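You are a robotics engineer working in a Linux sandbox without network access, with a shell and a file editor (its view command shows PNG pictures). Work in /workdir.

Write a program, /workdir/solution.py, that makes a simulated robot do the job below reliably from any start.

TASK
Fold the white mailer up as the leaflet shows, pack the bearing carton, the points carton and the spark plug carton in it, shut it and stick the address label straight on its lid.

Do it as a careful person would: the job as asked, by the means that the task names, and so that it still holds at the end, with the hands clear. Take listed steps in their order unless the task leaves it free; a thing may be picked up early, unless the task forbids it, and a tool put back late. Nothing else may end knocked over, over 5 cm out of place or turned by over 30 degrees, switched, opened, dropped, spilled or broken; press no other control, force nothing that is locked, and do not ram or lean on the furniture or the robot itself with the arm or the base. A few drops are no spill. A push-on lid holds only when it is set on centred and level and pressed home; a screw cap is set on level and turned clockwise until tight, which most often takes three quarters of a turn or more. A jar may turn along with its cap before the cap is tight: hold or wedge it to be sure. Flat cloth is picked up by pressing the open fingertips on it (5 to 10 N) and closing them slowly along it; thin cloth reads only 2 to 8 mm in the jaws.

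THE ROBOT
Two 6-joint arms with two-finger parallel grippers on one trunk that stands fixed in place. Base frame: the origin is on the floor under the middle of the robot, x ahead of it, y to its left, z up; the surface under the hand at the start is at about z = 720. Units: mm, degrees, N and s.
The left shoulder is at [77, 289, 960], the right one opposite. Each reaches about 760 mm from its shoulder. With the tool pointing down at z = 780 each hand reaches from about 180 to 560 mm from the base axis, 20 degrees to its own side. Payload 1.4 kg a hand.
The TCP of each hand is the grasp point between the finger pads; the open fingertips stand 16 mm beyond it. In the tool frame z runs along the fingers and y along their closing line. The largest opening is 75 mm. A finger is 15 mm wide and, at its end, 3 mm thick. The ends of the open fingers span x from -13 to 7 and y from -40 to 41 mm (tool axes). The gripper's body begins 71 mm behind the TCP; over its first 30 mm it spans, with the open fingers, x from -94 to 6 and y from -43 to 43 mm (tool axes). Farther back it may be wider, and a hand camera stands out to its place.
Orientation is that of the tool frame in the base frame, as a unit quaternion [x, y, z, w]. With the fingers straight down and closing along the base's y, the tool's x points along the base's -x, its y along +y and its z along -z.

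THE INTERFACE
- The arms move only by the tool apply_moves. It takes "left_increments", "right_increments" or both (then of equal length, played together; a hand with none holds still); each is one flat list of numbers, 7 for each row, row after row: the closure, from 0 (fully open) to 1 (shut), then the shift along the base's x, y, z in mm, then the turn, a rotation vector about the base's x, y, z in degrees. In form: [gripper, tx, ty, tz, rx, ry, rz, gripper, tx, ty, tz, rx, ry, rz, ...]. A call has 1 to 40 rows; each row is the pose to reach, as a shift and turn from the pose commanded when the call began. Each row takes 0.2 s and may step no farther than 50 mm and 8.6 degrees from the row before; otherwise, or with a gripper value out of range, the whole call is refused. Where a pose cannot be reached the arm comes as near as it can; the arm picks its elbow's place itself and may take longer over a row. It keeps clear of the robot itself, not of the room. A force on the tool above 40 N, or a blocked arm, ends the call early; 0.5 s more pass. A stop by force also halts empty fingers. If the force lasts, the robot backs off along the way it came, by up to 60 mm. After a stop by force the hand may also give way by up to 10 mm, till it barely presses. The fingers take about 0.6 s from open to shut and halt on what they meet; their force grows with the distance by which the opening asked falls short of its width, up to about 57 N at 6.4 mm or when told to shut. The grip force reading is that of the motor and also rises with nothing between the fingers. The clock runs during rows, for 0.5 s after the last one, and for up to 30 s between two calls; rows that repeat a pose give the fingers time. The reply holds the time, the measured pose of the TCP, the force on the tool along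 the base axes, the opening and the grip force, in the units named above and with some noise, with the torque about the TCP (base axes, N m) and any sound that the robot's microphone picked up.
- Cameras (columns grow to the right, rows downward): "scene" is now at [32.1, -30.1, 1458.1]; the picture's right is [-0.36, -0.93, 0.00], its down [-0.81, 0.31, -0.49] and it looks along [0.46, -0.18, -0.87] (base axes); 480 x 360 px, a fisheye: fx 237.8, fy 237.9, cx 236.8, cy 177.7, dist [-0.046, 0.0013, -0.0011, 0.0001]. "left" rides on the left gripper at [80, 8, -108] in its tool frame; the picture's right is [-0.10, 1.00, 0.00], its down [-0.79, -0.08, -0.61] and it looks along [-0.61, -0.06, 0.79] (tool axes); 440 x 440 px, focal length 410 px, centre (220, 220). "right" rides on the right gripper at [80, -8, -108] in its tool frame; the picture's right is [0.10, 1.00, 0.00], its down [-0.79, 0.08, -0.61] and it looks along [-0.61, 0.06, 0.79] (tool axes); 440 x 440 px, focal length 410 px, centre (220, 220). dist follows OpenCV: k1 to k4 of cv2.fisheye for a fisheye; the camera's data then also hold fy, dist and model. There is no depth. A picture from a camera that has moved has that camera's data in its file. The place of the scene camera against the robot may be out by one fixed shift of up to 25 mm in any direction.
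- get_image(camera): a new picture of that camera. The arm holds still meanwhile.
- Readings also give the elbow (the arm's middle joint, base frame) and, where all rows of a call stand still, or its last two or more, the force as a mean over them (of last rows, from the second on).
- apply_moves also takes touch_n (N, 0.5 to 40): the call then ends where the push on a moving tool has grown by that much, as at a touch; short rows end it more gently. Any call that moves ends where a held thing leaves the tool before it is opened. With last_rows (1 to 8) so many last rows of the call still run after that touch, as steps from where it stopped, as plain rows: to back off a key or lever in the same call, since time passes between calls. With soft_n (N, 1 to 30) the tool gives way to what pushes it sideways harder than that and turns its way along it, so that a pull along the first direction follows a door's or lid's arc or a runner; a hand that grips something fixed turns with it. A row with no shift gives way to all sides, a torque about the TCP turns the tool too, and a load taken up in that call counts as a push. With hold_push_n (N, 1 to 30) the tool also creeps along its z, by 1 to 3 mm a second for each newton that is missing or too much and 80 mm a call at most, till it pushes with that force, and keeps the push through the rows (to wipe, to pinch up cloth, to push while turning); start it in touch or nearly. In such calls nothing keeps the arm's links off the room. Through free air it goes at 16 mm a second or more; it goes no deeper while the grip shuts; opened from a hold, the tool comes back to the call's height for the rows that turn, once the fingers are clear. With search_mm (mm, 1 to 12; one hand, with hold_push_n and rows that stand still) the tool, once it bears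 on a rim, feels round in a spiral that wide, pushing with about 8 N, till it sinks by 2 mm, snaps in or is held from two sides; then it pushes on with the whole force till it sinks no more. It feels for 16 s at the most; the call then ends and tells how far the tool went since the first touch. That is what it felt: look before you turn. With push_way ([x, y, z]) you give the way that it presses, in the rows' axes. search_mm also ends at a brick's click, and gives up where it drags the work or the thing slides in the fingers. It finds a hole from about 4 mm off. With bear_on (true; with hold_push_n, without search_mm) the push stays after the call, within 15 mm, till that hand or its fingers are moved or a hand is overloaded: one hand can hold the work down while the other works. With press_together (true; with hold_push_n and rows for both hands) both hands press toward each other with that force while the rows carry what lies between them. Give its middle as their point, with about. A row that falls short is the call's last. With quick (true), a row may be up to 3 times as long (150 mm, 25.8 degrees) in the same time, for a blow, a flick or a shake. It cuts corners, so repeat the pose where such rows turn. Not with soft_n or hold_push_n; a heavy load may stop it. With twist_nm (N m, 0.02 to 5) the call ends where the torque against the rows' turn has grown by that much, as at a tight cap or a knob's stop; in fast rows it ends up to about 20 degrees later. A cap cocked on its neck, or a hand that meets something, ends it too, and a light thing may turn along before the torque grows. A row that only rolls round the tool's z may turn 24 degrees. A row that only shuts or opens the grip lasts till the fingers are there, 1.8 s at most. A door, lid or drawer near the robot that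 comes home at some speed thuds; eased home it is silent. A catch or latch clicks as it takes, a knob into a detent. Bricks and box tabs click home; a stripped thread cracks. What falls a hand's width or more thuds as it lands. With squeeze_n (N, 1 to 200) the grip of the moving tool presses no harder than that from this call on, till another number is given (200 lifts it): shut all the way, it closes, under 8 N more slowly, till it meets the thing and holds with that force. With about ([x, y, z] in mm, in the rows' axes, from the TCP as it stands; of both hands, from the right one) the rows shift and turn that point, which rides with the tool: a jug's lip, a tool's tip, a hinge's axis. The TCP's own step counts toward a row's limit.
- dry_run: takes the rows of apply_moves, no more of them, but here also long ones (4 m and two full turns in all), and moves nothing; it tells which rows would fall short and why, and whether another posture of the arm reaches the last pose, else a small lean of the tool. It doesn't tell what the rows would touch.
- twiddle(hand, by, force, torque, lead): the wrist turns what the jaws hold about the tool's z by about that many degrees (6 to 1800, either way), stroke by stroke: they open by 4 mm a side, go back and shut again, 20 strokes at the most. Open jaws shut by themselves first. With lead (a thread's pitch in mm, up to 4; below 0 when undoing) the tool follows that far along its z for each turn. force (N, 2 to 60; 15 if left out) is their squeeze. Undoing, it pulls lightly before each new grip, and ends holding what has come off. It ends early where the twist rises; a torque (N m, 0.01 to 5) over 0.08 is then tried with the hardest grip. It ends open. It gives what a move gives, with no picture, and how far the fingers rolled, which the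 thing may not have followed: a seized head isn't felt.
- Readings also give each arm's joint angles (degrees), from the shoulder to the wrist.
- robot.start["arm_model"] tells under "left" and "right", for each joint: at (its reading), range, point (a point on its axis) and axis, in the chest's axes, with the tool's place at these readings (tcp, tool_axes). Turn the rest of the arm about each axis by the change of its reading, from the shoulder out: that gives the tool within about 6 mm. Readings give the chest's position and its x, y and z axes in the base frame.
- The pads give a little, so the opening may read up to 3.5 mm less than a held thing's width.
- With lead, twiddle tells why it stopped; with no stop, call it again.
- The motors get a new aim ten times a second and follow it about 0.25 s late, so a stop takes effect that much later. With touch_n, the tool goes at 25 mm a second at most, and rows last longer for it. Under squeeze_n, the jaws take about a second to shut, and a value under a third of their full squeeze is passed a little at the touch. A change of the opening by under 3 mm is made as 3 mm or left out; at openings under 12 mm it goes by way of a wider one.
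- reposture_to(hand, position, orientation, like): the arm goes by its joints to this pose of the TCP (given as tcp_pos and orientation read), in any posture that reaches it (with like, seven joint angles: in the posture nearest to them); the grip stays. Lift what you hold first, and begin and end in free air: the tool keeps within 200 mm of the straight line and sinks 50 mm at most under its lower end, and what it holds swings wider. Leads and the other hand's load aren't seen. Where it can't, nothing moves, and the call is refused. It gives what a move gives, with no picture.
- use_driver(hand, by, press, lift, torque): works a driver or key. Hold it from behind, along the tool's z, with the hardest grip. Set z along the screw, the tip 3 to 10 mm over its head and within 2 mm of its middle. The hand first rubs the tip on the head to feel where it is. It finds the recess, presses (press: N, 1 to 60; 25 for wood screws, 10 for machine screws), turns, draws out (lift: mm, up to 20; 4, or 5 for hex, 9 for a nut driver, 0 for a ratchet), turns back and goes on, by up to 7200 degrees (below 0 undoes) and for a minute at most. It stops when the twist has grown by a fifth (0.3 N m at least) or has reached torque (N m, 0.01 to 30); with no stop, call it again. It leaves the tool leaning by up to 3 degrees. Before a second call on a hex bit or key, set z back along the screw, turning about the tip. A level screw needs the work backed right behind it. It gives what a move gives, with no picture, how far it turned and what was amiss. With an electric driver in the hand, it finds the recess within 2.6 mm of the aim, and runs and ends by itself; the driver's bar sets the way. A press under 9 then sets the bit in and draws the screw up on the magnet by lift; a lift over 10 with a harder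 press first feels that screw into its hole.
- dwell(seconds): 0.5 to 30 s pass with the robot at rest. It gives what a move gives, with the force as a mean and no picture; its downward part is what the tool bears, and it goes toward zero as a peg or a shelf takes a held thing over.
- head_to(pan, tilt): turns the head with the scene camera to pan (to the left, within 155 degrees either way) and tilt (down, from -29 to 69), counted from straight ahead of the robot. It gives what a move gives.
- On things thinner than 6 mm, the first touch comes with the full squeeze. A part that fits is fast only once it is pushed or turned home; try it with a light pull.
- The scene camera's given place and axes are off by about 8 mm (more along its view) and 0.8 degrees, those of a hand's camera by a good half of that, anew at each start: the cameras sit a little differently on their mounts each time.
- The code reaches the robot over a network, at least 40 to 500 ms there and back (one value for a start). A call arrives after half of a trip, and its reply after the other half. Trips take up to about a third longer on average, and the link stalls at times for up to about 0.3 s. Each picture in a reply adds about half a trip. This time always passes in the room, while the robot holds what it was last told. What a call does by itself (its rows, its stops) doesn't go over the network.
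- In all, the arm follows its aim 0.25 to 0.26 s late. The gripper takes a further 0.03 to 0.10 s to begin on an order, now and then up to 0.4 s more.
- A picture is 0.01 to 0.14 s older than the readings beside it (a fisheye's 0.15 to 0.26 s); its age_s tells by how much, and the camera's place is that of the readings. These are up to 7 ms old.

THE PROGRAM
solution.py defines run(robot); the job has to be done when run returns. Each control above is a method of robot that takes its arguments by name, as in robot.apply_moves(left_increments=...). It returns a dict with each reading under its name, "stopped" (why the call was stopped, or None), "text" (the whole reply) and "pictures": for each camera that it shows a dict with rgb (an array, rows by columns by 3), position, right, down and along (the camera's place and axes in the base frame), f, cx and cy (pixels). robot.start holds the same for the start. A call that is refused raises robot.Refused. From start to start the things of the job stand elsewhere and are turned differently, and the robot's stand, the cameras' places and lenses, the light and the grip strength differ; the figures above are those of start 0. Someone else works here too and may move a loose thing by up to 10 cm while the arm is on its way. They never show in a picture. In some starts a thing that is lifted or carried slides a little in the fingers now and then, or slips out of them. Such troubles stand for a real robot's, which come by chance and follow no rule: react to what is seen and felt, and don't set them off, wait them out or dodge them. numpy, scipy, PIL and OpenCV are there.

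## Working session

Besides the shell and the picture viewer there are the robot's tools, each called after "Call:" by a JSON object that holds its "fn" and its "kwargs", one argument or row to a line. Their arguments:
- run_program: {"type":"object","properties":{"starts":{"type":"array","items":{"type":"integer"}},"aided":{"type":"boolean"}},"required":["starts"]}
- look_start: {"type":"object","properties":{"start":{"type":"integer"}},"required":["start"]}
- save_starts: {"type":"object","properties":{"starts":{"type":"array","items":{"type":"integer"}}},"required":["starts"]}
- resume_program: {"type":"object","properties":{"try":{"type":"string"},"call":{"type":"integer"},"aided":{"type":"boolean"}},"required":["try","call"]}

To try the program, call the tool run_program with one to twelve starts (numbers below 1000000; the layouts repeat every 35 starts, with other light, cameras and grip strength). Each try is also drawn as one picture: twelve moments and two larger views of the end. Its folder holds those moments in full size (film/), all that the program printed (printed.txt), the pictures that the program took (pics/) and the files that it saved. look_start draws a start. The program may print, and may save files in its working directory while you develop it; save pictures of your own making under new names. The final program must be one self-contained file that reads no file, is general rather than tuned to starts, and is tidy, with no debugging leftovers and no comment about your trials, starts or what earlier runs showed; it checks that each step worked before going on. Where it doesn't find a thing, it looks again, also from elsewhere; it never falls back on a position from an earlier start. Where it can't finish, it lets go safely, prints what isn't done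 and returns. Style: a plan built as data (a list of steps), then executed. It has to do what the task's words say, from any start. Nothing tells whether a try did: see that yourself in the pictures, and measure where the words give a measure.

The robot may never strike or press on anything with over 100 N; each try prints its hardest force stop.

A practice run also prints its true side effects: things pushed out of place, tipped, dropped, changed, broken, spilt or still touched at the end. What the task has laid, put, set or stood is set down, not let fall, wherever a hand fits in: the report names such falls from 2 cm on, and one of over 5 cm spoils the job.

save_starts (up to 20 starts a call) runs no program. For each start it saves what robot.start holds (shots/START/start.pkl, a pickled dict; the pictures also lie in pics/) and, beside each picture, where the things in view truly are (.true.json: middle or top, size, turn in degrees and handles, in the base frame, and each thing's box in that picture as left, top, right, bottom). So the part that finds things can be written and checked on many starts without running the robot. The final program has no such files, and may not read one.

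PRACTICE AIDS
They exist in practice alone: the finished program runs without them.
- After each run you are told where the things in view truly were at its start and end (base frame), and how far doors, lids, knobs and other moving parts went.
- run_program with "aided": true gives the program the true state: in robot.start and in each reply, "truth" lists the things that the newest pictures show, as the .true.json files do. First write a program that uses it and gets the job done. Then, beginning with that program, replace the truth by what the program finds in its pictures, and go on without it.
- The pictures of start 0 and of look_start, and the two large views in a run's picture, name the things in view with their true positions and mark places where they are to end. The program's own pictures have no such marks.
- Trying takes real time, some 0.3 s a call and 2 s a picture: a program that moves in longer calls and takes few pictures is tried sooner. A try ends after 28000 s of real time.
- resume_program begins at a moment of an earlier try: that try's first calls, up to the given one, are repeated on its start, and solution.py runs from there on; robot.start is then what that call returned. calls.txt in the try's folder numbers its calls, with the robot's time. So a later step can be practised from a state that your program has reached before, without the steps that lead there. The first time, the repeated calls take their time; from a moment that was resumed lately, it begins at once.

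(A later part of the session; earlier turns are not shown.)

View /workdir/v/a.png

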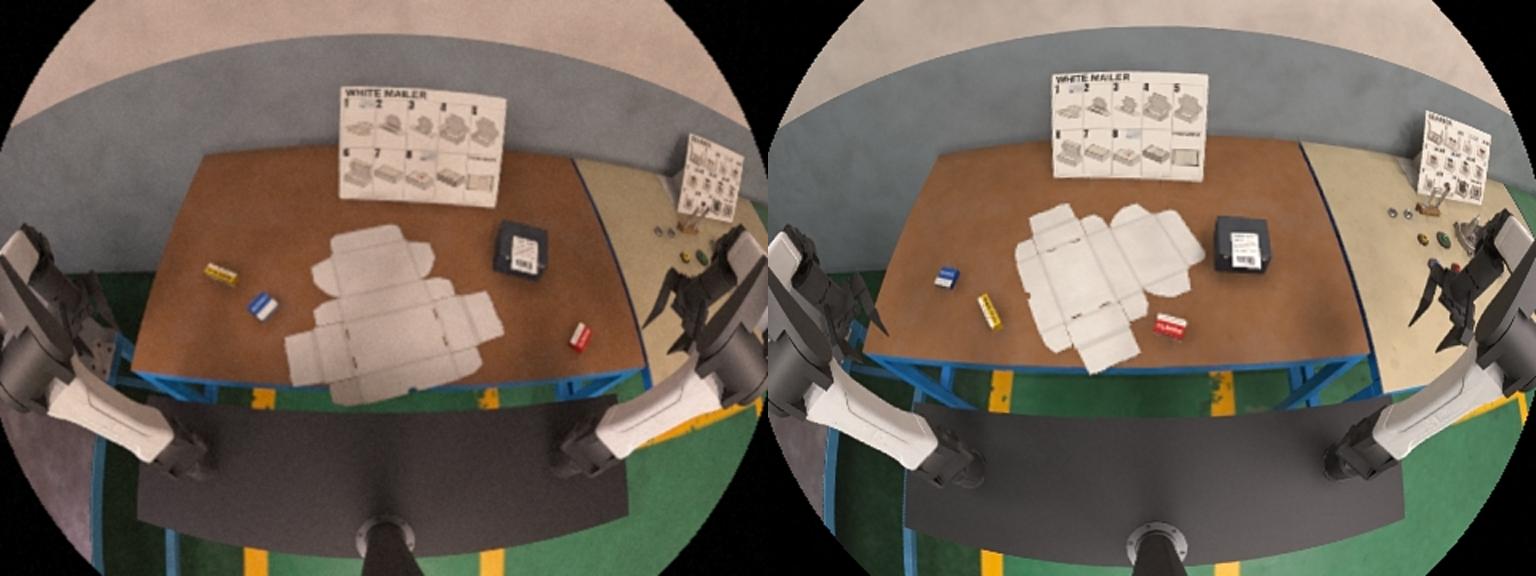

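```bash
cd /workdir && wc -l src/*.py && cat src/a_geom.py src/b_arm.py
```

```text
   152 src/a_geom.py
   358 src/b_arm.py
    54 src/b_box.py
   349 src/c_see.py
    74 src/d_cal.py
   295 src/e_job.py
   269 src/e_place.py
   364 src/f_fold.py
   183 src/g_lid.py
   103 src/h_label.py
    91 src/k_plan.py
  2292 total
"""Fold a roll-end mailer, pack three cartons in it, shut it and stick the label on its lid.

Lengths are in mm, angles in degrees. A pose is a 4 x 4 matrix. The mailer's frame has its origin
on the table under the middle of the floor panel, x to the mailer's right and y toward its lid.
"""
import re
from copy import copy
from functools import partial
from itertools import islice, product

import cv2
import numpy as np
from scipy.ndimage import map_coordinates
from scipy.optimize import least_squares
from scipy.spatial import cKDTree
from scipy.spatial.transform import Rotation

TABLE = 720.0
CARD = 2.8
UP = np.array([0.0, 0.0, 1.0])


class Failed(Exception):
    """A step could not be done."""


class Moved(Failed):
    """The work no longer lies where the step found it."""


# ---------------------------------------------------------------- geometry

def unit(v):
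    v = np.asarray(v, float)
    return v / np.linalg.norm(v, axis=-1, keepdims=True)


def wrap(angle):
    return (angle + 180.0) % 360.0 - 180.0


def cos(angle):
    return np.cos(np.radians(angle))


def sin(angle):
    return np.sin(np.radians(angle))


def shift(x=0.0, y=0.0, z=0.0):
    T = np.eye(4)
    T[:3, 3] = x, y, z
    return T


def turn(axis, angle):
    T = np.eye(4)
    i, j = (axis + 1) % 3, (axis + 2) % 3
    T[i, i] = T[j, j] = cos(angle)
    T[j, i] = sin(angle)
    T[i, j] = -T[j, i]
    return T


def rx(angle):
    return turn(0, angle)


def ry(angle):
    return turn(1, angle)


def rz(angle):
    return turn(2, angle)


def nudge(v):
    """The pose given by a shift v[:3] and a rotation vector v[3:]."""
    T = shift(*v[:3])
    T[:3, :3] = cv2.Rodrigues(np.radians(np.asarray(v[3:6], float)))[0]
    return T


def rotvec(R):
    return Rotation.from_matrix(R[:3, :3]).as_rotvec(degrees=True)


def inv(T):
    I = np.eye(4)
    I[:3, :3] = T[:3, :3].T
    I[:3, 3] = -I[:3, :3] @ T[:3, 3]
    return I


def apply(T, points):
    return np.asarray(points, float) @ T[:3, :3].T + T[:3, 3]


def rotate(T, vectors):
    return np.asarray(vectors, float) @ T[:3, :3].T


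def yaw_of(T):
    return np.degrees(np.arctan2(T[1, 0], T[0, 0]))


def on_table(x, y, yaw):
    return shift(x, y, TABLE) @ rz(yaw)


def blend(A, B, s):
    """The pose at the share s of the way from A to B."""
    T = nudge(np.r_[0, 0, 0, s * rotvec(B @ inv(A))]) @ A
    T[:3, 3] = A[:3, 3] + s * (B[:3, 3] - A[:3, 3])
    return T


def gap(A, B):
    """The distance and the angle between two poses."""
    return np.linalg.norm(A[:3, 3] - B[:3, 3]), np.linalg.norm(rotvec(B @ inv(A)))


def tool(point, along, camera_side):
    """The pose of the fingertips at point, with the fingers running along the given direction."""
    z = unit(along)
    x = unit(np.asarray(camera_side, float) - z * np.dot(camera_side, z))
    T = shift(*point)
    T[:3, :3] = np.c_[x, np.cross(z, x), z]
    return T


def heading(azimuth, dip, roll):
    """The fingers point toward azimuth and dip below level; at roll 0 the camera is over them."""
    return rz(azimuth) @ ry(90 + dip) @ rz(180 + roll)


def by_finger(T, toward, width):
    """The pose at which one finger, the one farthest toward the given way, has its tip where T has its origin."""
    return T @ shift(0, -np.sign(T[:3, 1] @ toward) * (width / 2 + 2), 0)


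def between(x, table):
    """The rest of a table's row, interpolated at the value x of its first column."""
    table = np.asarray(table, float)
    return [np.interp(x, table[:, 0], column) for column in table.T[1:]]


def steps(first, last, step):
    """Even steps, none longer than step, from just after first to last."""
    return np.linspace(first, last, int(abs(last - first) / step - 1e-9) + 2)[1:]


# ---------------------------------------------------------------- arms

JOINT_RANGE = np.array([[-148, 173], [-88, 118], [28, 175], [-88, 88], [2, 178], [-118, 118]], float)
FRICTION = np.array([0.28, 1.08, 0.68, 0.6, 0.62, 0.62])     # how far each joint trails its aim
STIFFNESS = np.array([80.0, 80.0, 80.0, 10.0, 10.0, 10.0])   # N m / rad
YIELD = 0.6                                                  # the share of the sag that a push causes too
OPEN = 75.0
TIP = shift(1, 0, 16)                                        # between the fingertips, from the TCP
FLANGE = shift(166.3, 0, -44) @ ry(90)
MOST_LEAN = 25.0                                             # off a wanted pose that is out of reach
HAND = ((1, 2, 11, 6), (-2, 3, 0, 10), (-8, 6, -15, 16), (-14, 13, -38, 21), (-48, 13, -46, 20),     # x, y, z, radius
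        (-14, 28, -71, 27), (-44, 28, -71, 27), (-75, 28, -71, 27), (-44, 0, -105, 33), (-44, 0, -135, 33), (-44, 0, -170, 36),
        (10, 0, -123, 11), (32, 0, -123, 11), (54, 0, -123, 11), (88, 8, -118, 21))

# What an arm's readings are off by, and how far that may be: joint zeros, sag under the arm's own
# weight, the place and lean of its foot, and the seat of its camera.
ZERO, SAG, FOOT, MOUNT, GEAR = slice(0, 6), slice(6, 12), slice(12, 18), slice(18, 24), slice(24, 30)
ARM_MEAN = np.r_[np.zeros(6), 0, 0.07, 0.15, 1.0, 2.0, 0.5, np.zeros(4), -1.0, 0, np.zeros(12)]
ARM_SPREAD = np.r_[1.5, 1.5, 1.5, 3, 3, 3, 0.01, 0.05, 0.15, 0.5, 0.8, 0.5, 8, 5, 4, 0.5, 0.6, 0.01,
                   6, 4, 8, 0.6, 0.6, 0.6, 0.4, 0.2, 0.3, 0.3, 0.5, 0.1]


def chain(side, q):
    """The TCP's pose, and a point on each joint's axis and that axis, for the joint angles q."""
    links = ((shift(60, 300 * side, 960), 2, -side, q[0]), (shift(20), 1, 1, q[1]),
             (shift(z=264), 1, 1, q[2] - 90), (shift(245, 0, 60), 1, 1, q[3]),
             (shift(74), 2, side, q[4] - 90), (np.eye(4), 0, -side, q[5]))
    T, points, axes = np.eye(4), [], []
    for link, axis, sign, angle in links:
        T = T @ link @ turn(axis, sign * angle)
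        points.append(T[:3, 3])
        axes.append(sign * T[:3, axis])
    return T @ FLANGE, np.array(points), np.array(axes)


def joints_for(side, T):
    """The joint angles for a TCP pose, and the room left to the nearest limit (below 0: out of reach)."""
    wrist = apply(T, [-44, 0, -166.3]) - [60, 300 * side, 960]
    swing = np.degrees(np.arctan2(wrist[1], wrist[0]))
    z, wrist = rotate(rz(-swing), [T[:3, 2], wrist])
    q5 = 90 + side * np.degrees(np.arcsin(np.clip(z[1], -1, 1)))
    pitch = wrap(np.degrees(np.arctan2(-z[2], z[0])) - 90) + 90
    x, y = wrist[0] - 20 - 74 * cos(pitch), wrist[2] + 74 * sin(pitch)
    upper, fore, span = 264.0, np.hypot(245, 60), np.hypot(x, y)
    bend = np.arccos(np.clip((span ** 2 - upper ** 2 - fore ** 2) / (2 * upper * fore), -1, 1))
    q2 = np.degrees(np.arctan2(x, y) - np.arctan2(fore * np.sin(bend), upper + fore * np.cos(bend)))
    q3 = np.degrees(bend + np.arctan2(60, 245))
    roll = inv(rz(swing) @ ry(pitch) @ rz(side * (q5 - 90))) @ T @ ry(-90)
    q = np.array([-side * swing, q2, q3, pitch - q2 - q3 + 90, q5,
                  -side * np.degrees(np.arctan2(roll[2, 1], roll[1, 1]))])
    return q, min((q - JOINT_RANGE[:, 0]).min(), (JOINT_RANGE[:, 1] - q).min(), upper + fore - span)


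def off_deck(side, q):
    """The room that the wrist and the camera have to the deck that stands out from the robot's trunk."""
    (x, _, z), (cx, _, cz) = apply(chain(side, q)[0], [(-44, 0, -166.3), (95, 0, -118)])
    return np.array([max(x - 205, z - 975), max(cx - 176, cz - 920, 790 - cz)]) / 2


def pose_of(position, *axes):
    T = shift(*position)
    u, _, v = np.linalg.svd(np.array(axes, float).T)
    T[:3, :3] = u @ v
    return T


class Arm:
    """One arm: its readings, what it was last told, and where its fingertips truly are."""

    def __init__(self, name, reply):
        self.name, self.side = name, 1 if name == "left" else -1
        self.errors = ARM_MEAN.copy()
        self.read(reply)
        picture = reply["pictures"][name]
        self.lens = inv(chain(self.side, self.q)[0]) @ pose_of(
            picture["position"], picture["right"], picture["down"], picture["along"])
        self.aim = self.q.copy()        # the joint angles last commanded
        self.lead = np.zeros(6)         # the part of the aim that overcomes the joints' friction
        self.goal = self.q.copy()       # the readings wanted
        self.push = np.zeros(6)         # the force and the torque (N mm) wanted at the fingertips
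        self.extra = np.zeros(3)        # the part of that force that keeps them on their path
        self.width = self.opening
        self.adrift = False             # whether a row that fell short has left the aim unsure

    def read(self, reply):
        if self.name + "_joint angles" in reply:
            self.q = np.delete(np.array(reply[self.name + "_joint angles"], float), 2)
            self.opening = reply[self.name + "_opening"]
            self.grip_force = reply[self.name + "_finger_force"]
            self.force = np.array(reply.get(self.name + "_mean force", reply[self.name + "_force"]), float)

    def bent(self, q, errors):
        """How far the links stand from the readings q."""
        T, points, axes = chain(self.side, q)
        weights = ((8.0, apply(T, [-35, 0, -120]), 6), (10.0, (points[2] + points[3]) / 2, 3), (5.0, points[3], 3))
        load = sum((np.arange(6) < reach) * (axes * np.cross(at - points, -newtons * UP)).sum(1)
                   for newtons, at, reach in weights) / 1000
        return errors[ZERO] + errors[SAG] * load + errors[GEAR] * (q - [30, 25, 90, 50, 90, 0]) / 60

    def foot(self, errors):
        shoulder = shift(60, 300 * self.side, 960)
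        return shoulder @ nudge(errors[FOOT]) @ inv(shoulder)

    def tcp(self, q, errors):
        return self.foot(errors) @ chain(self.side, q + self.bent(q, errors))[0]

    def camera(self, q, errors):
        return self.tcp(q, errors) @ self.lens @ nudge(errors[MOUNT])

    def tip_at(self, q):
        return self.tcp(q, self.errors) @ TIP

    @property
    def tip(self):
        torque = np.radians(self.aim - self.lead - self.q) * STIFFNESS
        return self.tip_at(self.q - YIELD * self.errors[SAG] * torque)

    @property
    def wanted(self):
        return self.tip_at(self.goal)

    def exact(self, tip):
        """The readings at which the fingertips truly have this pose, and the room left to the limits and the trunk."""
        true, room = joints_for(self.side, inv(self.foot(self.errors)) @ tip @ inv(TIP))
        q = true - self.bent(true - self.errors[ZERO], self.errors)
        q = true - self.bent(q, self.errors)
        return q, min(room, (q - JOINT_RANGE[:, 0]).min(), (JOINT_RANGE[:, 1] - q).min(), *off_deck(self.side, q))

    def room(self, *tips):
        return min(self.exact(tip)[1] for tip in tips)

    def solve(self, tip, push=np.zeros(6)):
        """The readings that bring the fingertips to this pose or, with the least lean, to its place."""
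        q, room = self.exact(tip)
        give = self.give(q, push)
        low, high = JOINT_RANGE[:, 0] + 3 - np.minimum(give, 0), JOINT_RANGE[:, 1] - 3 - np.maximum(give, 0)
        on_deck = lambda q: np.minimum(off_deck(self.side, q + give) - 3, 0)
        if room > 3 and (low < q).all() and (q < high).all() and not on_deck(q).any():
            return q

        def misses(q):
            T = self.tip_at(q)
            return np.r_[(T - tip)[:3, 3], 0.15 * rotvec(T @ inv(tip)), on_deck(q)]

        fit = least_squares(misses, np.clip(q, low + 0.1, high - 0.1), bounds=(low, high), ftol=1e-3, max_nfev=15)
        if np.linalg.norm(fit.fun) > 0.15 * MOST_LEAN:
            raise Failed("the %s hand can't reach %s" % (self.name, tip[:3, 3].round()))
        #@ LEANS.append((self.name,np.linalg.norm(fit.fun)/0.15))
        return fit.x

    def body(self, q, width):
        """Balls that cover the arm and its hand: their middles and radii."""
        T, points, axes = chain(self.side, q + self.bent(q, self.errors))
        hand = np.array([(x, y * s + width / 2 * s * (z > -60), z, r) for x, y, z, r in HAND for s in (-1, 1)])
        fore = points[3] - points[2]
        crook = points[2] + 0.057 * fore + 0.231 * np.cross(fore, axes[2])
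        links = [np.linspace((*a, r), (*b, r), count) for a, b, r, count in (
            (points[1], points[2], 42, 8), (crook, points[3], 38, 9), (points[3], points[4], 38, 3),
            (points[4], points[4] + 66 * self.side * axes[4], 38, 3))]
        balls = np.vstack([np.c_[apply(T, hand[:, :3]), hand[:, 3]], *links])
        return apply(self.foot(self.errors), balls[:, :3]), balls[:, 3]

    def give(self, q, push):
        """How far the joints' aim has to lie beyond q for the fingertips to push with this force and torque."""
        T, points, axes = chain(self.side, q)
        torque = (axes * (np.cross((T @ TIP)[:3, 3] - points, push[:3]) + push[3:])).sum(1) / 1000
        return np.degrees(torque / STIFFNESS) + YIELD * self.errors[SAG] * torque

    def stride(self, begin, end):
        return gap(chain(self.side, begin)[0], chain(self.side, end)[0])

    def increments(self, rows):
        """Rows of (joint aims, opening) as apply_moves takes them."""
        origin, flat = chain(self.side, self.aim)[0], []
        for aim, width in rows:
            T = chain(self.side, aim)[0]
            flat += [1 - width / OPEN, *(T[:3, 3] - origin[:3, 3]), *rotvec(T @ inv(origin))]
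        return [float(v) for v in flat]

    def fall_short(self, before, report):
        """A row that is out of reach leaves the aim on the way to it from the row before. Gives the distance left."""
        missing = np.array(re.search(r"short by ([\d.]+) mm and ([\d.]+)", report).groups(), float)
        share = missing @ (1, 3) / max(np.dot(self.stride(before, self.aim), (1, 3)), 1e-6)
        self.aim, self.adrift = self.aim + min(share, 1) * (before - self.aim), True
        return missing @ (1, 3)

    def softness(self):
        """How far the fingertips give way, in mm for each newton, as a 3 x 3 matrix."""
        return np.array([self.tip_at(self.goal + self.give(self.goal, push))[:3, 3] - self.wanted[:3, 3]
                         for push in np.eye(6)[:3]]).T


class Way:
    """A stretch of one hand's motion: where it ends, and its opening and push there.

    Along the direction loose, Rig.follow lets the push alone rule.
    """

    def __init__(self, tip=None, width=None, push=None, joints=None, loose=(0, 0, 0)):
        self.tip, self.width, self.joints, self.loose = tip, width, joints, np.array(loose, float)
        self.push = None if push is None else np.r_[push, np.zeros(6 - len(push))]

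    def placed(self, frame, side):
        """This Way, given in frame, in the base frame; for side -1 its mirror image."""
        T = frame @ np.diag([side, 1, 1, 1])
        tip = None if self.tip is None else T @ self.tip @ np.diag([1, side, 1, 1])
        push = None if self.push is None else np.r_[rotate(T, self.push[:3]), side * rotate(T, self.push[3:])]
        return Way(tip, self.width, push, self.joints, rotate(T, self.loose))


def as_way(step):
    return step if isinstance(step, Way) else Way(step)


SLACK = Way(push=(0, 0, 0))


class Rig:
    """The robot's two arms, moved so that the true fingertips follow given paths."""

    def __init__(self, robot):
        self.robot = robot
        self.left, self.right = Arm("left", robot.start), Arm("right", robot.start)
        self.arms = (self.left, self.right)
        self.heard, self.calls = "", 0

    def call(self, control, **arguments):
        self.calls += 1
        reply = getattr(self.robot, control)(**arguments)
        for arm in self.arms:
            arm.read(reply)
        self.heard += str(reply.get("heard") or "")
        return reply

    def wait(self, seconds=0.5):
        self.call("dwell", seconds=seconds)

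    def send(self, aims, **options):
        """Plays rows of (joint aims, opening) for one or both arms."""
        arms, rows = list(aims), list(zip(*aims.values()))
        while rows:
            played = [(0, [(arm.aim, arm.width) for arm in arms])]          # each with the count of rows done by then
            for number, row in enumerate(rows):
                last = played[-1][1]
                size = max(max(np.divide(arm.stride(a[0], b[0]), (45, 7.5))) for arm, a, b in zip(arms, last, row))
                played += [(number + (s == 1), [(a[0] + s * (b[0] - a[0]), b[1]) for a, b in zip(last, row)])
                           for s in np.linspace(0, 1, int(size) + 2)[1:]]
            played = played[:41]
            reply = self.call("apply_moves", **options, **{
                arm.name + "_increments": arm.increments([row[k] for _, row in played[1:]]) for k, arm in enumerate(arms)})
            short = {arm: reply[key] for arm in arms for key in reply if key.startswith(arm.name + " hand out of reach")}
            ended = re.search(r"row (\d+)", reply["stopped"] or "".join(short.values()))
            played = played[:1 + int(ended.group(1))] if ended else played
            for arm, end in zip(arms, played[-1][1]):
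                arm.aim, arm.width = end
            if reply["stopped"]:
                #@ print('   stop dev',*[(a.name[0],a.aim-a.q,np.round(gap(a.tip_at(a.aim),a.tip_at(a.q))),a.q.round()) for a in arms])
                self.resume(arms)
                if "left the tool" not in reply["stopped"]:
                    raise Failed("a move was cut short: " + reply["stopped"])
            elif short and max([arm.fall_short(played[-2][1][arms.index(arm)][0], text) for arm, text in short.items()]) > 22:
                raise Failed("a pose is out of reach: " + "; ".join(short.values()))
            rows = rows[min(played[-1][0], len(rows) - 1) if reply["stopped"] else max(played[-1][0], bool(short)):]

    def anchor(self, arm):
        """Gives a free hand its pose outright, so that its aim is sure again."""
        T = chain(arm.side, arm.goal)[0]
        self.call("reposture_to", hand=arm.name, position=T[:3, 3].tolist(), like=np.insert(arm.goal, 2, 0).tolist(),
                  orientation=Rotation.from_matrix(T[:3, :3]).as_quat().tolist())
        arm.aim, arm.lead, arm.adrift = arm.goal, np.zeros(6), False

    def resume(self, moving):
        """A stop makes both arms slack; the one that stood still takes up its push again."""
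        held = {arm: [(arm.aim, arm.width)] for arm in self.arms if arm not in moving}
        for arm in self.arms:
            arm.aim, arm.adrift = arm.q.copy(), False
        if held:
            self.send(held)

    def grip(self, arm, width, squeeze=200):
        self.send({arm: [(arm.aim, width)]}, squeeze_n=squeeze)

    def move(self, paths, speed=120.0, **options):
        """Moves one or both hands through lists of Ways, stretch by stretch in step."""
        paths = {arm: list(map(as_way, ways)) for arm, ways in paths.items()}
        aims = {arm: [] for arm in paths}
        state = {arm: (arm.goal, arm.width, arm.push, arm.lead) for arm in paths}
        for k in range(max(map(len, paths.values()))):
            ways = {arm: ways[k] if k < len(ways) else Way() for arm, ways in paths.items()}
            count = max(self.rows_for(arm, state[arm], way, speed) for arm, way in ways.items())
            for arm, way in ways.items():
                q0, width0, push0, lead = state[arm]
                width = width0 if way.width is None else way.width
                push = push0 if way.push is None else way.push
                q, begin = q0, arm.tip_at(q0)
                notches = max(1, abs(width - width0) // 3.2)            # the jaws make no smaller steps
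                for s in np.arange(1, count + 1) / count:
                    last, pushing = q, push0 + s * (push - push0)
                    if way.joints is not None:
                        q = q0 + s * (way.joints - q0)
                    else:
                        q = arm.solve(begin if way.tip is None else blend(begin, way.tip, s), pushing)
                    lead, give = np.clip(lead + 12 * (q - last), -FRICTION, FRICTION), arm.give(q, pushing)
                    #@ LOADS.append((arm.name,round(np.abs(give[3:]).max(),1),round(np.abs(give[:3]).max(),1)))
                    aims[arm].append((q + lead + give, width0 + np.floor(s * notches) / notches * (width - width0)))
                state[arm] = q, width, push, lead
        for arm in paths:
            arm.goal, _, arm.push, arm.lead = state[arm]
            arm.extra = arm.extra * arm.push.any()
        self.send(aims, **options)

    def follow(self, paths, most=6.0, speed=80.0, **options):
        """As move, but with up to so many newtons more, where the work holds the fingertips off their path."""
        for k in range(max(map(len, paths.values()))):
            step = {}
            for arm, ways in paths.items():
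                way = as_way(ways[min(k, len(ways) - 1)])
                firm = np.eye(3) - np.outer(way.loose, way.loose)
                extra = firm @ (arm.extra + 0.8 * np.linalg.solve(
                    firm @ arm.softness() @ firm + np.eye(3), (arm.wanted - arm.tip)[:3, 3]))
                arm.extra = extra * min(1.0, most / max(np.linalg.norm(extra), 1e-6))
                step[arm] = [Way(way.tip, way.width, np.r_[arm.extra, 0, 0, 0] + (0 if way.push is None else way.push))]
            self.move(step, speed, **options)

    @staticmethod
    def rows_for(arm, state, way, speed):
        q0, width, push, _ = state
        begin = arm.tip_at(q0)
        end = way.tip if way.tip is not None else begin if way.joints is None else arm.tip_at(way.joints)
        distance, angle = gap(begin, end)
        swing = np.abs(arm.exact(end)[0] - q0).max()
        rows = max(distance / (0.2 * speed), max(angle, swing) / min(0.05 * speed, 5.0))
        if way.joints is not None:
            rows = max(rows, np.abs(way.joints - q0)[:3].sum() / (0.025 * speed))
        if way.width is not None:
            rows = max(rows, abs(way.width - width) / (0.4 * speed))
        if way.push is not None:
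            rows = max(rows, np.linalg.norm((way.push - push) / [2, 2, 2, 150, 150, 150]))
        return max(1, int(np.ceil(rows)))

    def settle(self, *arms, within=0.8, tries=4):
        """Trims the aim of free hands till the readings are the wanted ones."""
        for _ in range(tries):
            self.wait()
            aims = {}
            for arm in arms:
                distance, angle = gap(arm.tip, arm.wanted)
                if distance > within or angle > within:
                    miss = arm.goal - arm.q
                    onward = np.sign(miss) == np.sign(arm.lead)
                    trimmed = np.where(onward, arm.lead + miss, np.sign(miss) * 0.85 * FRICTION)
                    arm.lead = np.where(np.abs(miss) > 0.12, np.clip(trimmed, -3, 3), arm.lead)
                    aims[arm] = [(arm.goal + arm.lead + arm.give(arm.goal, arm.push), arm.width)]
            if not aims:
                return
            self.send(aims)
```

```bash
cd /workdir && cat src/c_see.py
```

```text
# ---------------------------------------------------------------- pictures

def sample(image, uv):
    return map_coordinates(image, [uv[..., 1], uv[..., 0]], order=1, cval=0.0)


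def blur(image, sigma):
    return cv2.GaussianBlur(np.asarray(image, np.float32), (0, 0), sigma)


def grown(mask, size):
    """A mask widened by so many cells, or narrowed if that is below 0."""
    disc = cv2.getStructuringElement(cv2.MORPH_ELLIPSE, (2 * abs(size) + 1,) * 2)
    return (cv2.dilate if size > 0 else cv2.erode)(mask.astype(np.uint8), disc) > 0


class View:
    """A picture with the pose of the camera that took it. Its colours are measured against the table's."""

    def __init__(self, picture):
        self.pose = pose_of(picture["position"], picture["right"], picture["down"], picture["along"])
        self.focal = np.array([picture["f"], picture.get("fy", picture["f"])])
        self.centre = np.array([picture["cx"], picture["cy"]]) - 0.5
        self.fisheye = [] if picture.get("dist") is None else list(picture["dist"])
        #@ self.rgb=picture["rgb"]
        r, g, b = rgb = np.moveaxis(blur(picture["rgb"], 0.7) + 3, 2, 0)
        brown = (1.6 * b < r) & (r < 2.7 * b) & (1.2 * g < r) & (r < 1.75 * g) & (g > 50)
        r, g, b = rgb / np.float32(np.median(rgb[:, brown], 1) if brown.sum() > 2000 else (125, 85, 60))[:, None, None]
        self.light, self.red, self.blue = g, np.log(r / g), np.log(b / g)
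        self.card = (b - r) / 1.4                               # 1 on white card, 0 on the table
        self.foreign = np.minimum(np.hypot(self.red, self.blue) / 0.42, 1)
        self.free = np.ones_like(g)                             # 0 where the picture tells nothing

    def project(self, points, pose=None):
        p = apply(inv(self.pose if pose is None else pose), points)
        if not self.fisheye:
            return p[..., :2] / np.maximum(p[..., 2:], 1.0) * self.focal + self.centre
        radius = np.maximum(np.hypot(p[..., 0], p[..., 1]), 1e-9)
        angle = np.arctan2(radius, p[..., 2])
        bent = angle * np.polyval([*self.fisheye[::-1], 1], angle ** 2)
        return p[..., :2] * (bent / radius)[..., None] * self.focal + self.centre

    def plan(self, image, height=0.0):
        """An image of this view as it falls on the map's grid at a height over the table."""
        uv = self.project(GRID + (TABLE + height) * UP).astype(np.float32)
        return cv2.remap(np.asarray(image, np.float32), uv[..., 0], uv[..., 1], cv2.INTER_LINEAR)

    def hide(self, middles, radii):
        """Marks what lies behind some balls as not seen."""
        self.free = self.free.copy()
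        for middle, radius in zip(middles, radii):
            ray = middle - self.pose[:3, 3]
            if ray @ self.pose[:3, 2] > 20:
                across = unit(np.cross(ray, self.pose[:3, 0]))
                ring = [cos(a) * across + sin(a) * np.cross(unit(ray), across) for a in range(0, 360, 30)]
                cv2.fillConvexPoly(self.free, self.project(middle + (radius + 6) * np.array(ring)).round().astype(np.int32), 0)

    def cover(self, faces, zoom=1):
        """The pixels that some faces cover. A face is a pose and an outline in its plane z = 0."""
        mask = np.zeros(np.multiply(self.free.shape, zoom), np.uint8)
        for T, polygon in faces:
            ring = np.c_[polygon, np.zeros(len(polygon))]
            ring = np.linspace(ring, np.roll(ring, -1, 0), 3, endpoint=False, axis=1).reshape(-1, 3)
            uv = np.clip((self.project(apply(T, ring)) + 0.5) * zoom - 0.5, -9000, 9000)
            cv2.fillPoly(mask, [np.round(uv * 8).astype(np.int32)], 1, shift=3)
        return mask


PITCH = 5.0
GRID = np.stack(np.meshgrid(np.arange(-150, 1101, PITCH), np.arange(-800, 801, PITCH), 0), -1)[:, :, 0]


def cell(points):
    """The map's column and row of points."""
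    return (np.asarray(points)[..., :2] - GRID[0, 0, :2]) / PITCH


def peak(plan):
    """The highest value on a map, and its place."""
    return plan.max(), GRID.reshape(-1, 3)[plan.argmax()]


def rectangle(length, width):
    return mirrored([(length / 2, -width / 2), (length / 2, width / 2)])


def cuboid(T, size):
    """The faces of a block that stands with the middle of its foot at T."""
    x, y, z = size
    T = T @ shift(z=z / 2)
    return [(T @ facing @ shift(z=s * depth / 2), outline) for s in (-1, 1) for facing, depth, outline in (
        (rz(0), z, rectangle(x, y)), (rx(90), y, rectangle(x, z)), (ry(90), x, rectangle(z, y)))]


def edge_points(polygon, step=4.0):
    """Points along a counter-clockwise outline in the plane z = 0, and the outward normals there."""
    corners = np.c_[polygon, np.zeros(len(polygon))]
    runs = np.roll(corners, -1, 0) - corners
    counts = (np.linalg.norm(runs, axis=1) / step).astype(int)
    shares = np.concatenate([(np.arange(count) + 0.5) / count for count in counts if count])
    corners, runs = np.repeat(corners, counts, 0), np.repeat(runs, counts, 0)
    return corners + shares[:, None] * runs, unit(np.cross(runs, UP))


def placed_edges(poses, points, normals):
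    """Edge points, their normals and their tangents, each taken to the base frame by its pose."""
    turned = lambda vectors: (poses[..., :3, :3] @ vectors[..., None])[..., 0]
    return turned(points) + poses[..., :3, 3], turned(normals), turned(np.cross(UP, normals))


def seen_edges(view, points, normals, tangents):
    """The pixels of edge points, and the way outward across the edge there."""
    uv = view.project(points)
    across, along = (unit(view.project(points + way) - uv + 1e-9) for way in (normals, tangents))
    return uv, unit(across - along * (across * along).sum(1, keepdims=True) + 1e-9)


def outline(view, faces, step=4.0):
    """The edge points that lie on the faces' common outline in a view: their faces' numbers, the points, their normals."""
    edges = [edge_points(polygon, step) for _, polygon in faces]
    numbers = np.repeat(np.arange(len(faces)), [len(points) for points, _ in edges])
    points, normals = (np.vstack(part) for part in zip(*edges))
    uv, across = seen_edges(view, *placed_edges(np.array([T for T, _ in faces])[numbers], points, normals))
    mask = view.cover(faces, 3)
    outside = np.all([map_coordinates(mask, 3 * (uv + d * across).T[::-1] + 1, order=0, cval=1) == 0 for d in (0.6, 1.8, 3)], 0)
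    return numbers[outside], points[outside], normals[outside]


def seek(view, parts, frame, reach, yaws, step):
    """Tries a grid of shifts and turns of frame for the one at which outlines stand out best.

    Each part is an image and a function that gives, for a frame, faces that are bright in it.
    """
    pixels = step * view.focal[0] / np.linalg.norm(frame[:3, 3] - view.pose[:3, 3])
    parts = [(blur(image, 0.7 * pixels), faces_at) for image, faces_at in parts]
    line = np.arange(-int(reach / step), int(reach / step) + 1) * step
    shifts, best = np.array([(x, y, 0) for x in line for y in line]), (-np.inf, frame)
    for yaw in yaws:
        scores = np.zeros(len(shifts))
        for image, faces_at in parts:
            faces = faces_at(frame @ rz(yaw))
            numbers, points, normals = outline(view, faces, 2 * step)
            edges = placed_edges(np.array([T for T, _ in faces])[numbers], points, normals)
            uv, across = view.project(edges[0] + shifts[:, None]), 1.3 * pixels * seen_edges(view, *edges)[1]
            fall = (sample(image, uv - across) - sample(image, uv + across)) * sample(view.free, uv + across)
            scores += fall.sum(1) / max(len(points), 1)
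        if scores.max() > best[0]:
            best = scores.max(), shift(*shifts[scores.argmax()]) @ frame @ rz(yaw)
    return best[1]


def find_edges(view, image, edges, reach):
    """Seeks, across each edge, the steepest outward fall of image: which are found, where, and the way across."""
    uv, across = seen_edges(view, *edges)
    offsets = np.arange(-reach - 1, reach + 1.01, 0.25)
    line = uv[:, None] + across[:, None] * offsets[:, None]
    profile = sample(image, line)
    fall = profile[:, :-8] - profile[:, 8:]
    best = fall.argmax(1)
    found = (fall.max(1) > 0.15) & (sample(view.free, line).min(1) > 0.99) & (best > 0) & (best < fall.shape[1] - 1)
    return found, uv + across * offsets[4:-4][best][:, None], across


def fit_shape(view, image, faces_at, x, spread, reaches):
    """Fits the parameters x of faces_at(x), which may move by about spread, to the outline in an image.

    Gives the parameters, the information on them and the share of the visible outline that fits.
    """
    prior, spread = np.array(x, float), np.array(spread, float)
    for reach in reaches:
        numbers, points, normals = outline(view, faces_at(x))
        edges_at = lambda x: placed_edges(np.array([T for T, _ in faces_at(x)])[numbers], points, normals)
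        found, seen, across = find_edges(view, image, edges_at(x), reach)
        if found.sum() < 12:
            return prior, np.zeros((len(x), len(x))), 0.0
        misses = lambda x: ((view.project(edges_at(x)[0][found]) - seen[found]) * across[found]).sum(1)
        slope = (np.array([misses(x + d) for d in np.eye(len(x)) * 0.01]) - misses(x)).T / 0.01
        for _ in range(3):
            miss = misses(x)
            weight = 1 / (1 + (miss / (0.25 * reach)) ** 2)
            information = slope.T @ (weight[:, None] * slope)
            x = x - np.linalg.solve(information + np.diag(spread ** -2), slope.T @ (weight * miss) + (x - prior) / spread ** 2)
    uv, across = seen_edges(view, *edges_at(x))
    visible = np.minimum(*(sample(view.free, uv + d * across) for d in (-reach - 1, reach + 1))) > 0.99
    return x, information, (np.abs(misses(x)) < 0.5 * reach).sum() / max(visible.sum(), 1)


def fit_place(view, image, faces_at, frame, rise=0.01):
    """Fits the place and turn of a level thing, and its height by about rise: its frame, and the share that fits."""
    frame_of = lambda x: shift(*x[:3]) @ frame @ rz(x[3])
    x, _, share = fit_shape(view, image, lambda x: faces_at(frame_of(x)), np.zeros(4), (20, 20, rise, 10),
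                            (3, 2, 2) if view.fisheye else (10, 7, 5, 3, 3))
    return frame_of(x), share


# ---------------------------------------------------------------- finding things

BLANK = mirrored([
    (0, -111.5), (4, -112.3), (7.2, -114.5), (9.3, -118), (10, -122.3), (99.5, -122.3), (100, -120.5), (133, -118),
    (157.6, -104.1), (157.6, -68), (153.7, -64.3), (153.7, -63.3), (165, -63.3), (165, -59), (230.3, -56), (230.3, -44),
    (233, -43), (233, -22), (230.3, -21), (230.3, 21), (233, 22), (233, 43), (230.3, 44), (230.3, 56), (165, 59.2),
    (165, 63.3), (153.7, 63.3), (153.7, 64.3), (157.6, 68), (157.6, 104.3), (133, 118.7), (101, 120.8), (100, 122.4),
    (97, 123.5), (101, 126.7), (109, 130.6), (115.3, 135.3), (121.7, 141.5), (133.6, 157), (144.2, 176), (144.2, 217.7),
    (94, 235.2), (93.5, 242.5), (87.8, 242.5), (87.8, 277), (86.3, 283.5), (82, 290), (76, 294.8), (68, 297.3), (0, 297.3)])
LABEL, FEEDER = (90, 60), (118, 120, 75)


def blank_faces(frame):
    return [(frame @ shift(z=CARD), BLANK)]


def label_faces(frame):
    """The label's frame lies at its middle; x runs from its free end into the feeder."""
    return [(frame, rectangle(*LABEL))]


def feeder_faces(frame):
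    return cuboid(frame @ shift(37.5, 0, -FEEDER[2]), FEEDER)


def find_blank(view):
    """The flat blank's frame from a scene picture, and the share of its outline that is seen there."""
    plan = view.plan(np.clip(4 * view.card - 1, 0, 1))
    half, best = 66, (-np.inf,)
    for yaw in range(-180, 180, 4):
        inside = np.zeros((2 * half + 1,) * 2, np.float32)
        corners = np.array(BLANK) @ rz(yaw)[:2, :2].T / PITCH + half
        cv2.fillPoly(inside, [np.round(corners * 8).astype(np.int32)], 1.0, shift=3)
        score, place = peak(cv2.filter2D(plan, -1, blur(inside, 0.8) - blur(inside, 3), borderType=cv2.BORDER_CONSTANT))
        best = max(best, (score, *place[:2], yaw))
    return fit_place(view, view.card, blank_faces, on_table(*best[1:]))


def match_blank(view, frame, search):
    """Where the blank seems to lie for this view's camera pose: its frame, the information on it, the share seen."""
    pivot = view.pose[:3, 3] + view.pose[:3, 2] * (TABLE - view.pose[2, 3]) / min(view.pose[2, 2], -0.5)
    pivot, rest = shift(*pivot), shift(*-pivot) @ frame
    pivot = seek(view, [(np.clip(3 * view.card - 0.5, 0, 1), lambda T: blank_faces(T @ rest))], pivot, search,
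                 np.arange(-int(search / 7.5), int(search / 7.5) + 1) * 1.5, 3.0)
    x, _, _ = fit_shape(view, view.card, lambda x: blank_faces(pivot @ nudge(x) @ rest), np.zeros(6), (50, 50, 30, 8, 8, 8),
                        (4, 3, 3, 2, 2) if view.fisheye else (14, 10, 7, 5, 3, 2, 2))
    frame = pivot @ nudge(x) @ rest
    _, information, share = fit_shape(view, view.card, lambda x: blank_faces(frame @ nudge(x)), np.zeros(6), np.ones(6), (2,))
    return frame, information, share


def find_table(view):
    """The cells of the map that belong to the table."""
    bare = grown(view.plan(view.foreign < 0.45) > 0.5, -3)
    _, labels, sizes, _ = cv2.connectedComponentsWithStats(bare.astype(np.uint8))
    parts = [k for k in range(1, len(sizes)) if sizes[k, 4] > 600 and 150 < GRID[labels == k][:, 0].mean() < 850]
    hull = cv2.convexHull(np.argwhere(np.isin(labels, parts))[:, ::-1].astype(np.int32))
    return grown(cv2.fillConvexPoly(np.zeros(bare.shape, np.uint8), hull, 1), 3)


class Carton:
    """One of the things to pack: its size, the test of its colour, its place in the mailer, and how it is held for that."""

    def __init__(self, name, size, colour, slot, dip, ahead):
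        self.name, self.size, self.colour, self.slot = name, size, colour, slot
        self.frame = None           # its x runs along the faces that are gripped for packing
        self.packing_grasp = self.grasp(dip, ahead)

    def grasp(self, dip, ahead, turn=0, roll=180):
        """The fingertips' pose in the carton's frame, a share of its length ahead of its middle, and its width there."""
        length, width = np.roll(self.size[:2], turn // 90)
        return rz(turn) @ shift(ahead * length, 0, self.size[2] / 2 - 1) @ heading(0, dip, roll), width

    def like_turns(self):
        """The turns that leave the carton's shape as it is."""
        return range(0, 360, 90 if self.size[0] == self.size[1] else 180)

    def faces(self, frame):
        return cuboid(frame, self.size)

    def coloured(self, view, where):
        """How much of this carton's colour shows at its best place among some cells of the map, and that place."""
        colour = self.colour(view) * view.free * (view.light > 0.2)
        return peak(blur(view.plan(colour, self.size[2]), 2.5) * where)

    def find(self, view, where):
        """The carton's frame on the table, or None."""
        score, place = self.coloured(view, where)
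        if score < 0.12:
            return None
        frame = seek(view, [(view.foreign, self.faces)], on_table(*place[:2], 0), 30, range(0, 180, 10), 2.5)
        frame, share = fit_place(view, view.foreign, self.faces, frame)
        #@ self.note=score,share
        return frame if share > 0.5 else None


def is_blue(view):
    return view.blue - view.red > 1.05


def is_red(view):
    return view.red > 0.27


def is_yellow(view):
    return (view.blue < -0.3) & (view.red < 0.15)


def list_cartons():
    return [Carton("bearing carton", (52, 52, 18), is_blue, (-22, 28), 48, -0.1),
            Carton("points carton", (40, 60, 20), is_red, (-22, -26), 65, 0.18),
            Carton("spark plug carton", (88, 24, 24), is_yellow, (41, 2), 58, 0)]


def find_label(view, where):
    """The frame of the label on its feeder, or None."""
    grey = (view.blue - view.red > 0.4) * view.free
    white, dark = (view.plan(grey * shade, FEEDER[2]) * where for shade in (view.light > 1.5, view.light < 1.2))
    score, place = peak((blur(white, 4) - blur(white, 14)) * blur(dark, 10))
    #@ NOTE[:]=score,
    if score < 0.08:
        return None
    light = np.minimum(view.light / 2.2, 1)
    frame = seek(view, [(light, label_faces), (view.foreign, feeder_faces)], shift(*place[:2], TABLE + FEEDER[2]), 24,
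                 range(-90, 91, 6), 3.0)
    frame, share = fit_place(view, light, label_faces, frame)
    #@ NOTE[:]=score,share
    return frame if share > (0.5 if view.fisheye else 0.75) else None


def mailer_faces(frame, angles):
    poses = {name: frame @ folded(name, angles) for name in PANELS}
    return [(poses[name] @ shift(z=z), PANELS[name][3]) for name in PANELS for z in (0, CARD)]


def best_angle(view, frame, angles, name, tried):
    """Of some angles of a crease, the one at which the mailer best covers the card that is seen."""
    card = np.interp(view.blue - view.red, (0, 0.63, 0.95, 1.2), (0, 1, 1, 0)) * (view.light > 0.75)
    evidence = (card - 0.55) * view.free
    scores = [(view.cover(mailer_faces(frame, {**angles, name: a})) * evidence).sum() - 0.05 * abs(a - angles.get(name, 0))
              for a in tried]
    return tried[int(np.argmax(scores))]


def fit_mailer(view, frame, angles, spreads):
    """The mailer's frame and angles, of which those in spreads are unsure by so much; and the share that fits."""
    frame_of = lambda x: shift(*x[:2]) @ frame @ rz(x[2])
    angles_of = lambda x: {**angles, **dict(zip(spreads, x[3:]))}
    x, information, share = fit_shape(
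        view, view.card, lambda x: mailer_faces(frame_of(x), angles_of(x)),
        np.r_[0, 0, 0, [angles.get(name, 0.0) for name in spreads]], (10, 10, 4, *spreads.values()), (4, 3, 2, 2))
    return frame_of(x), angles_of(x), share
```

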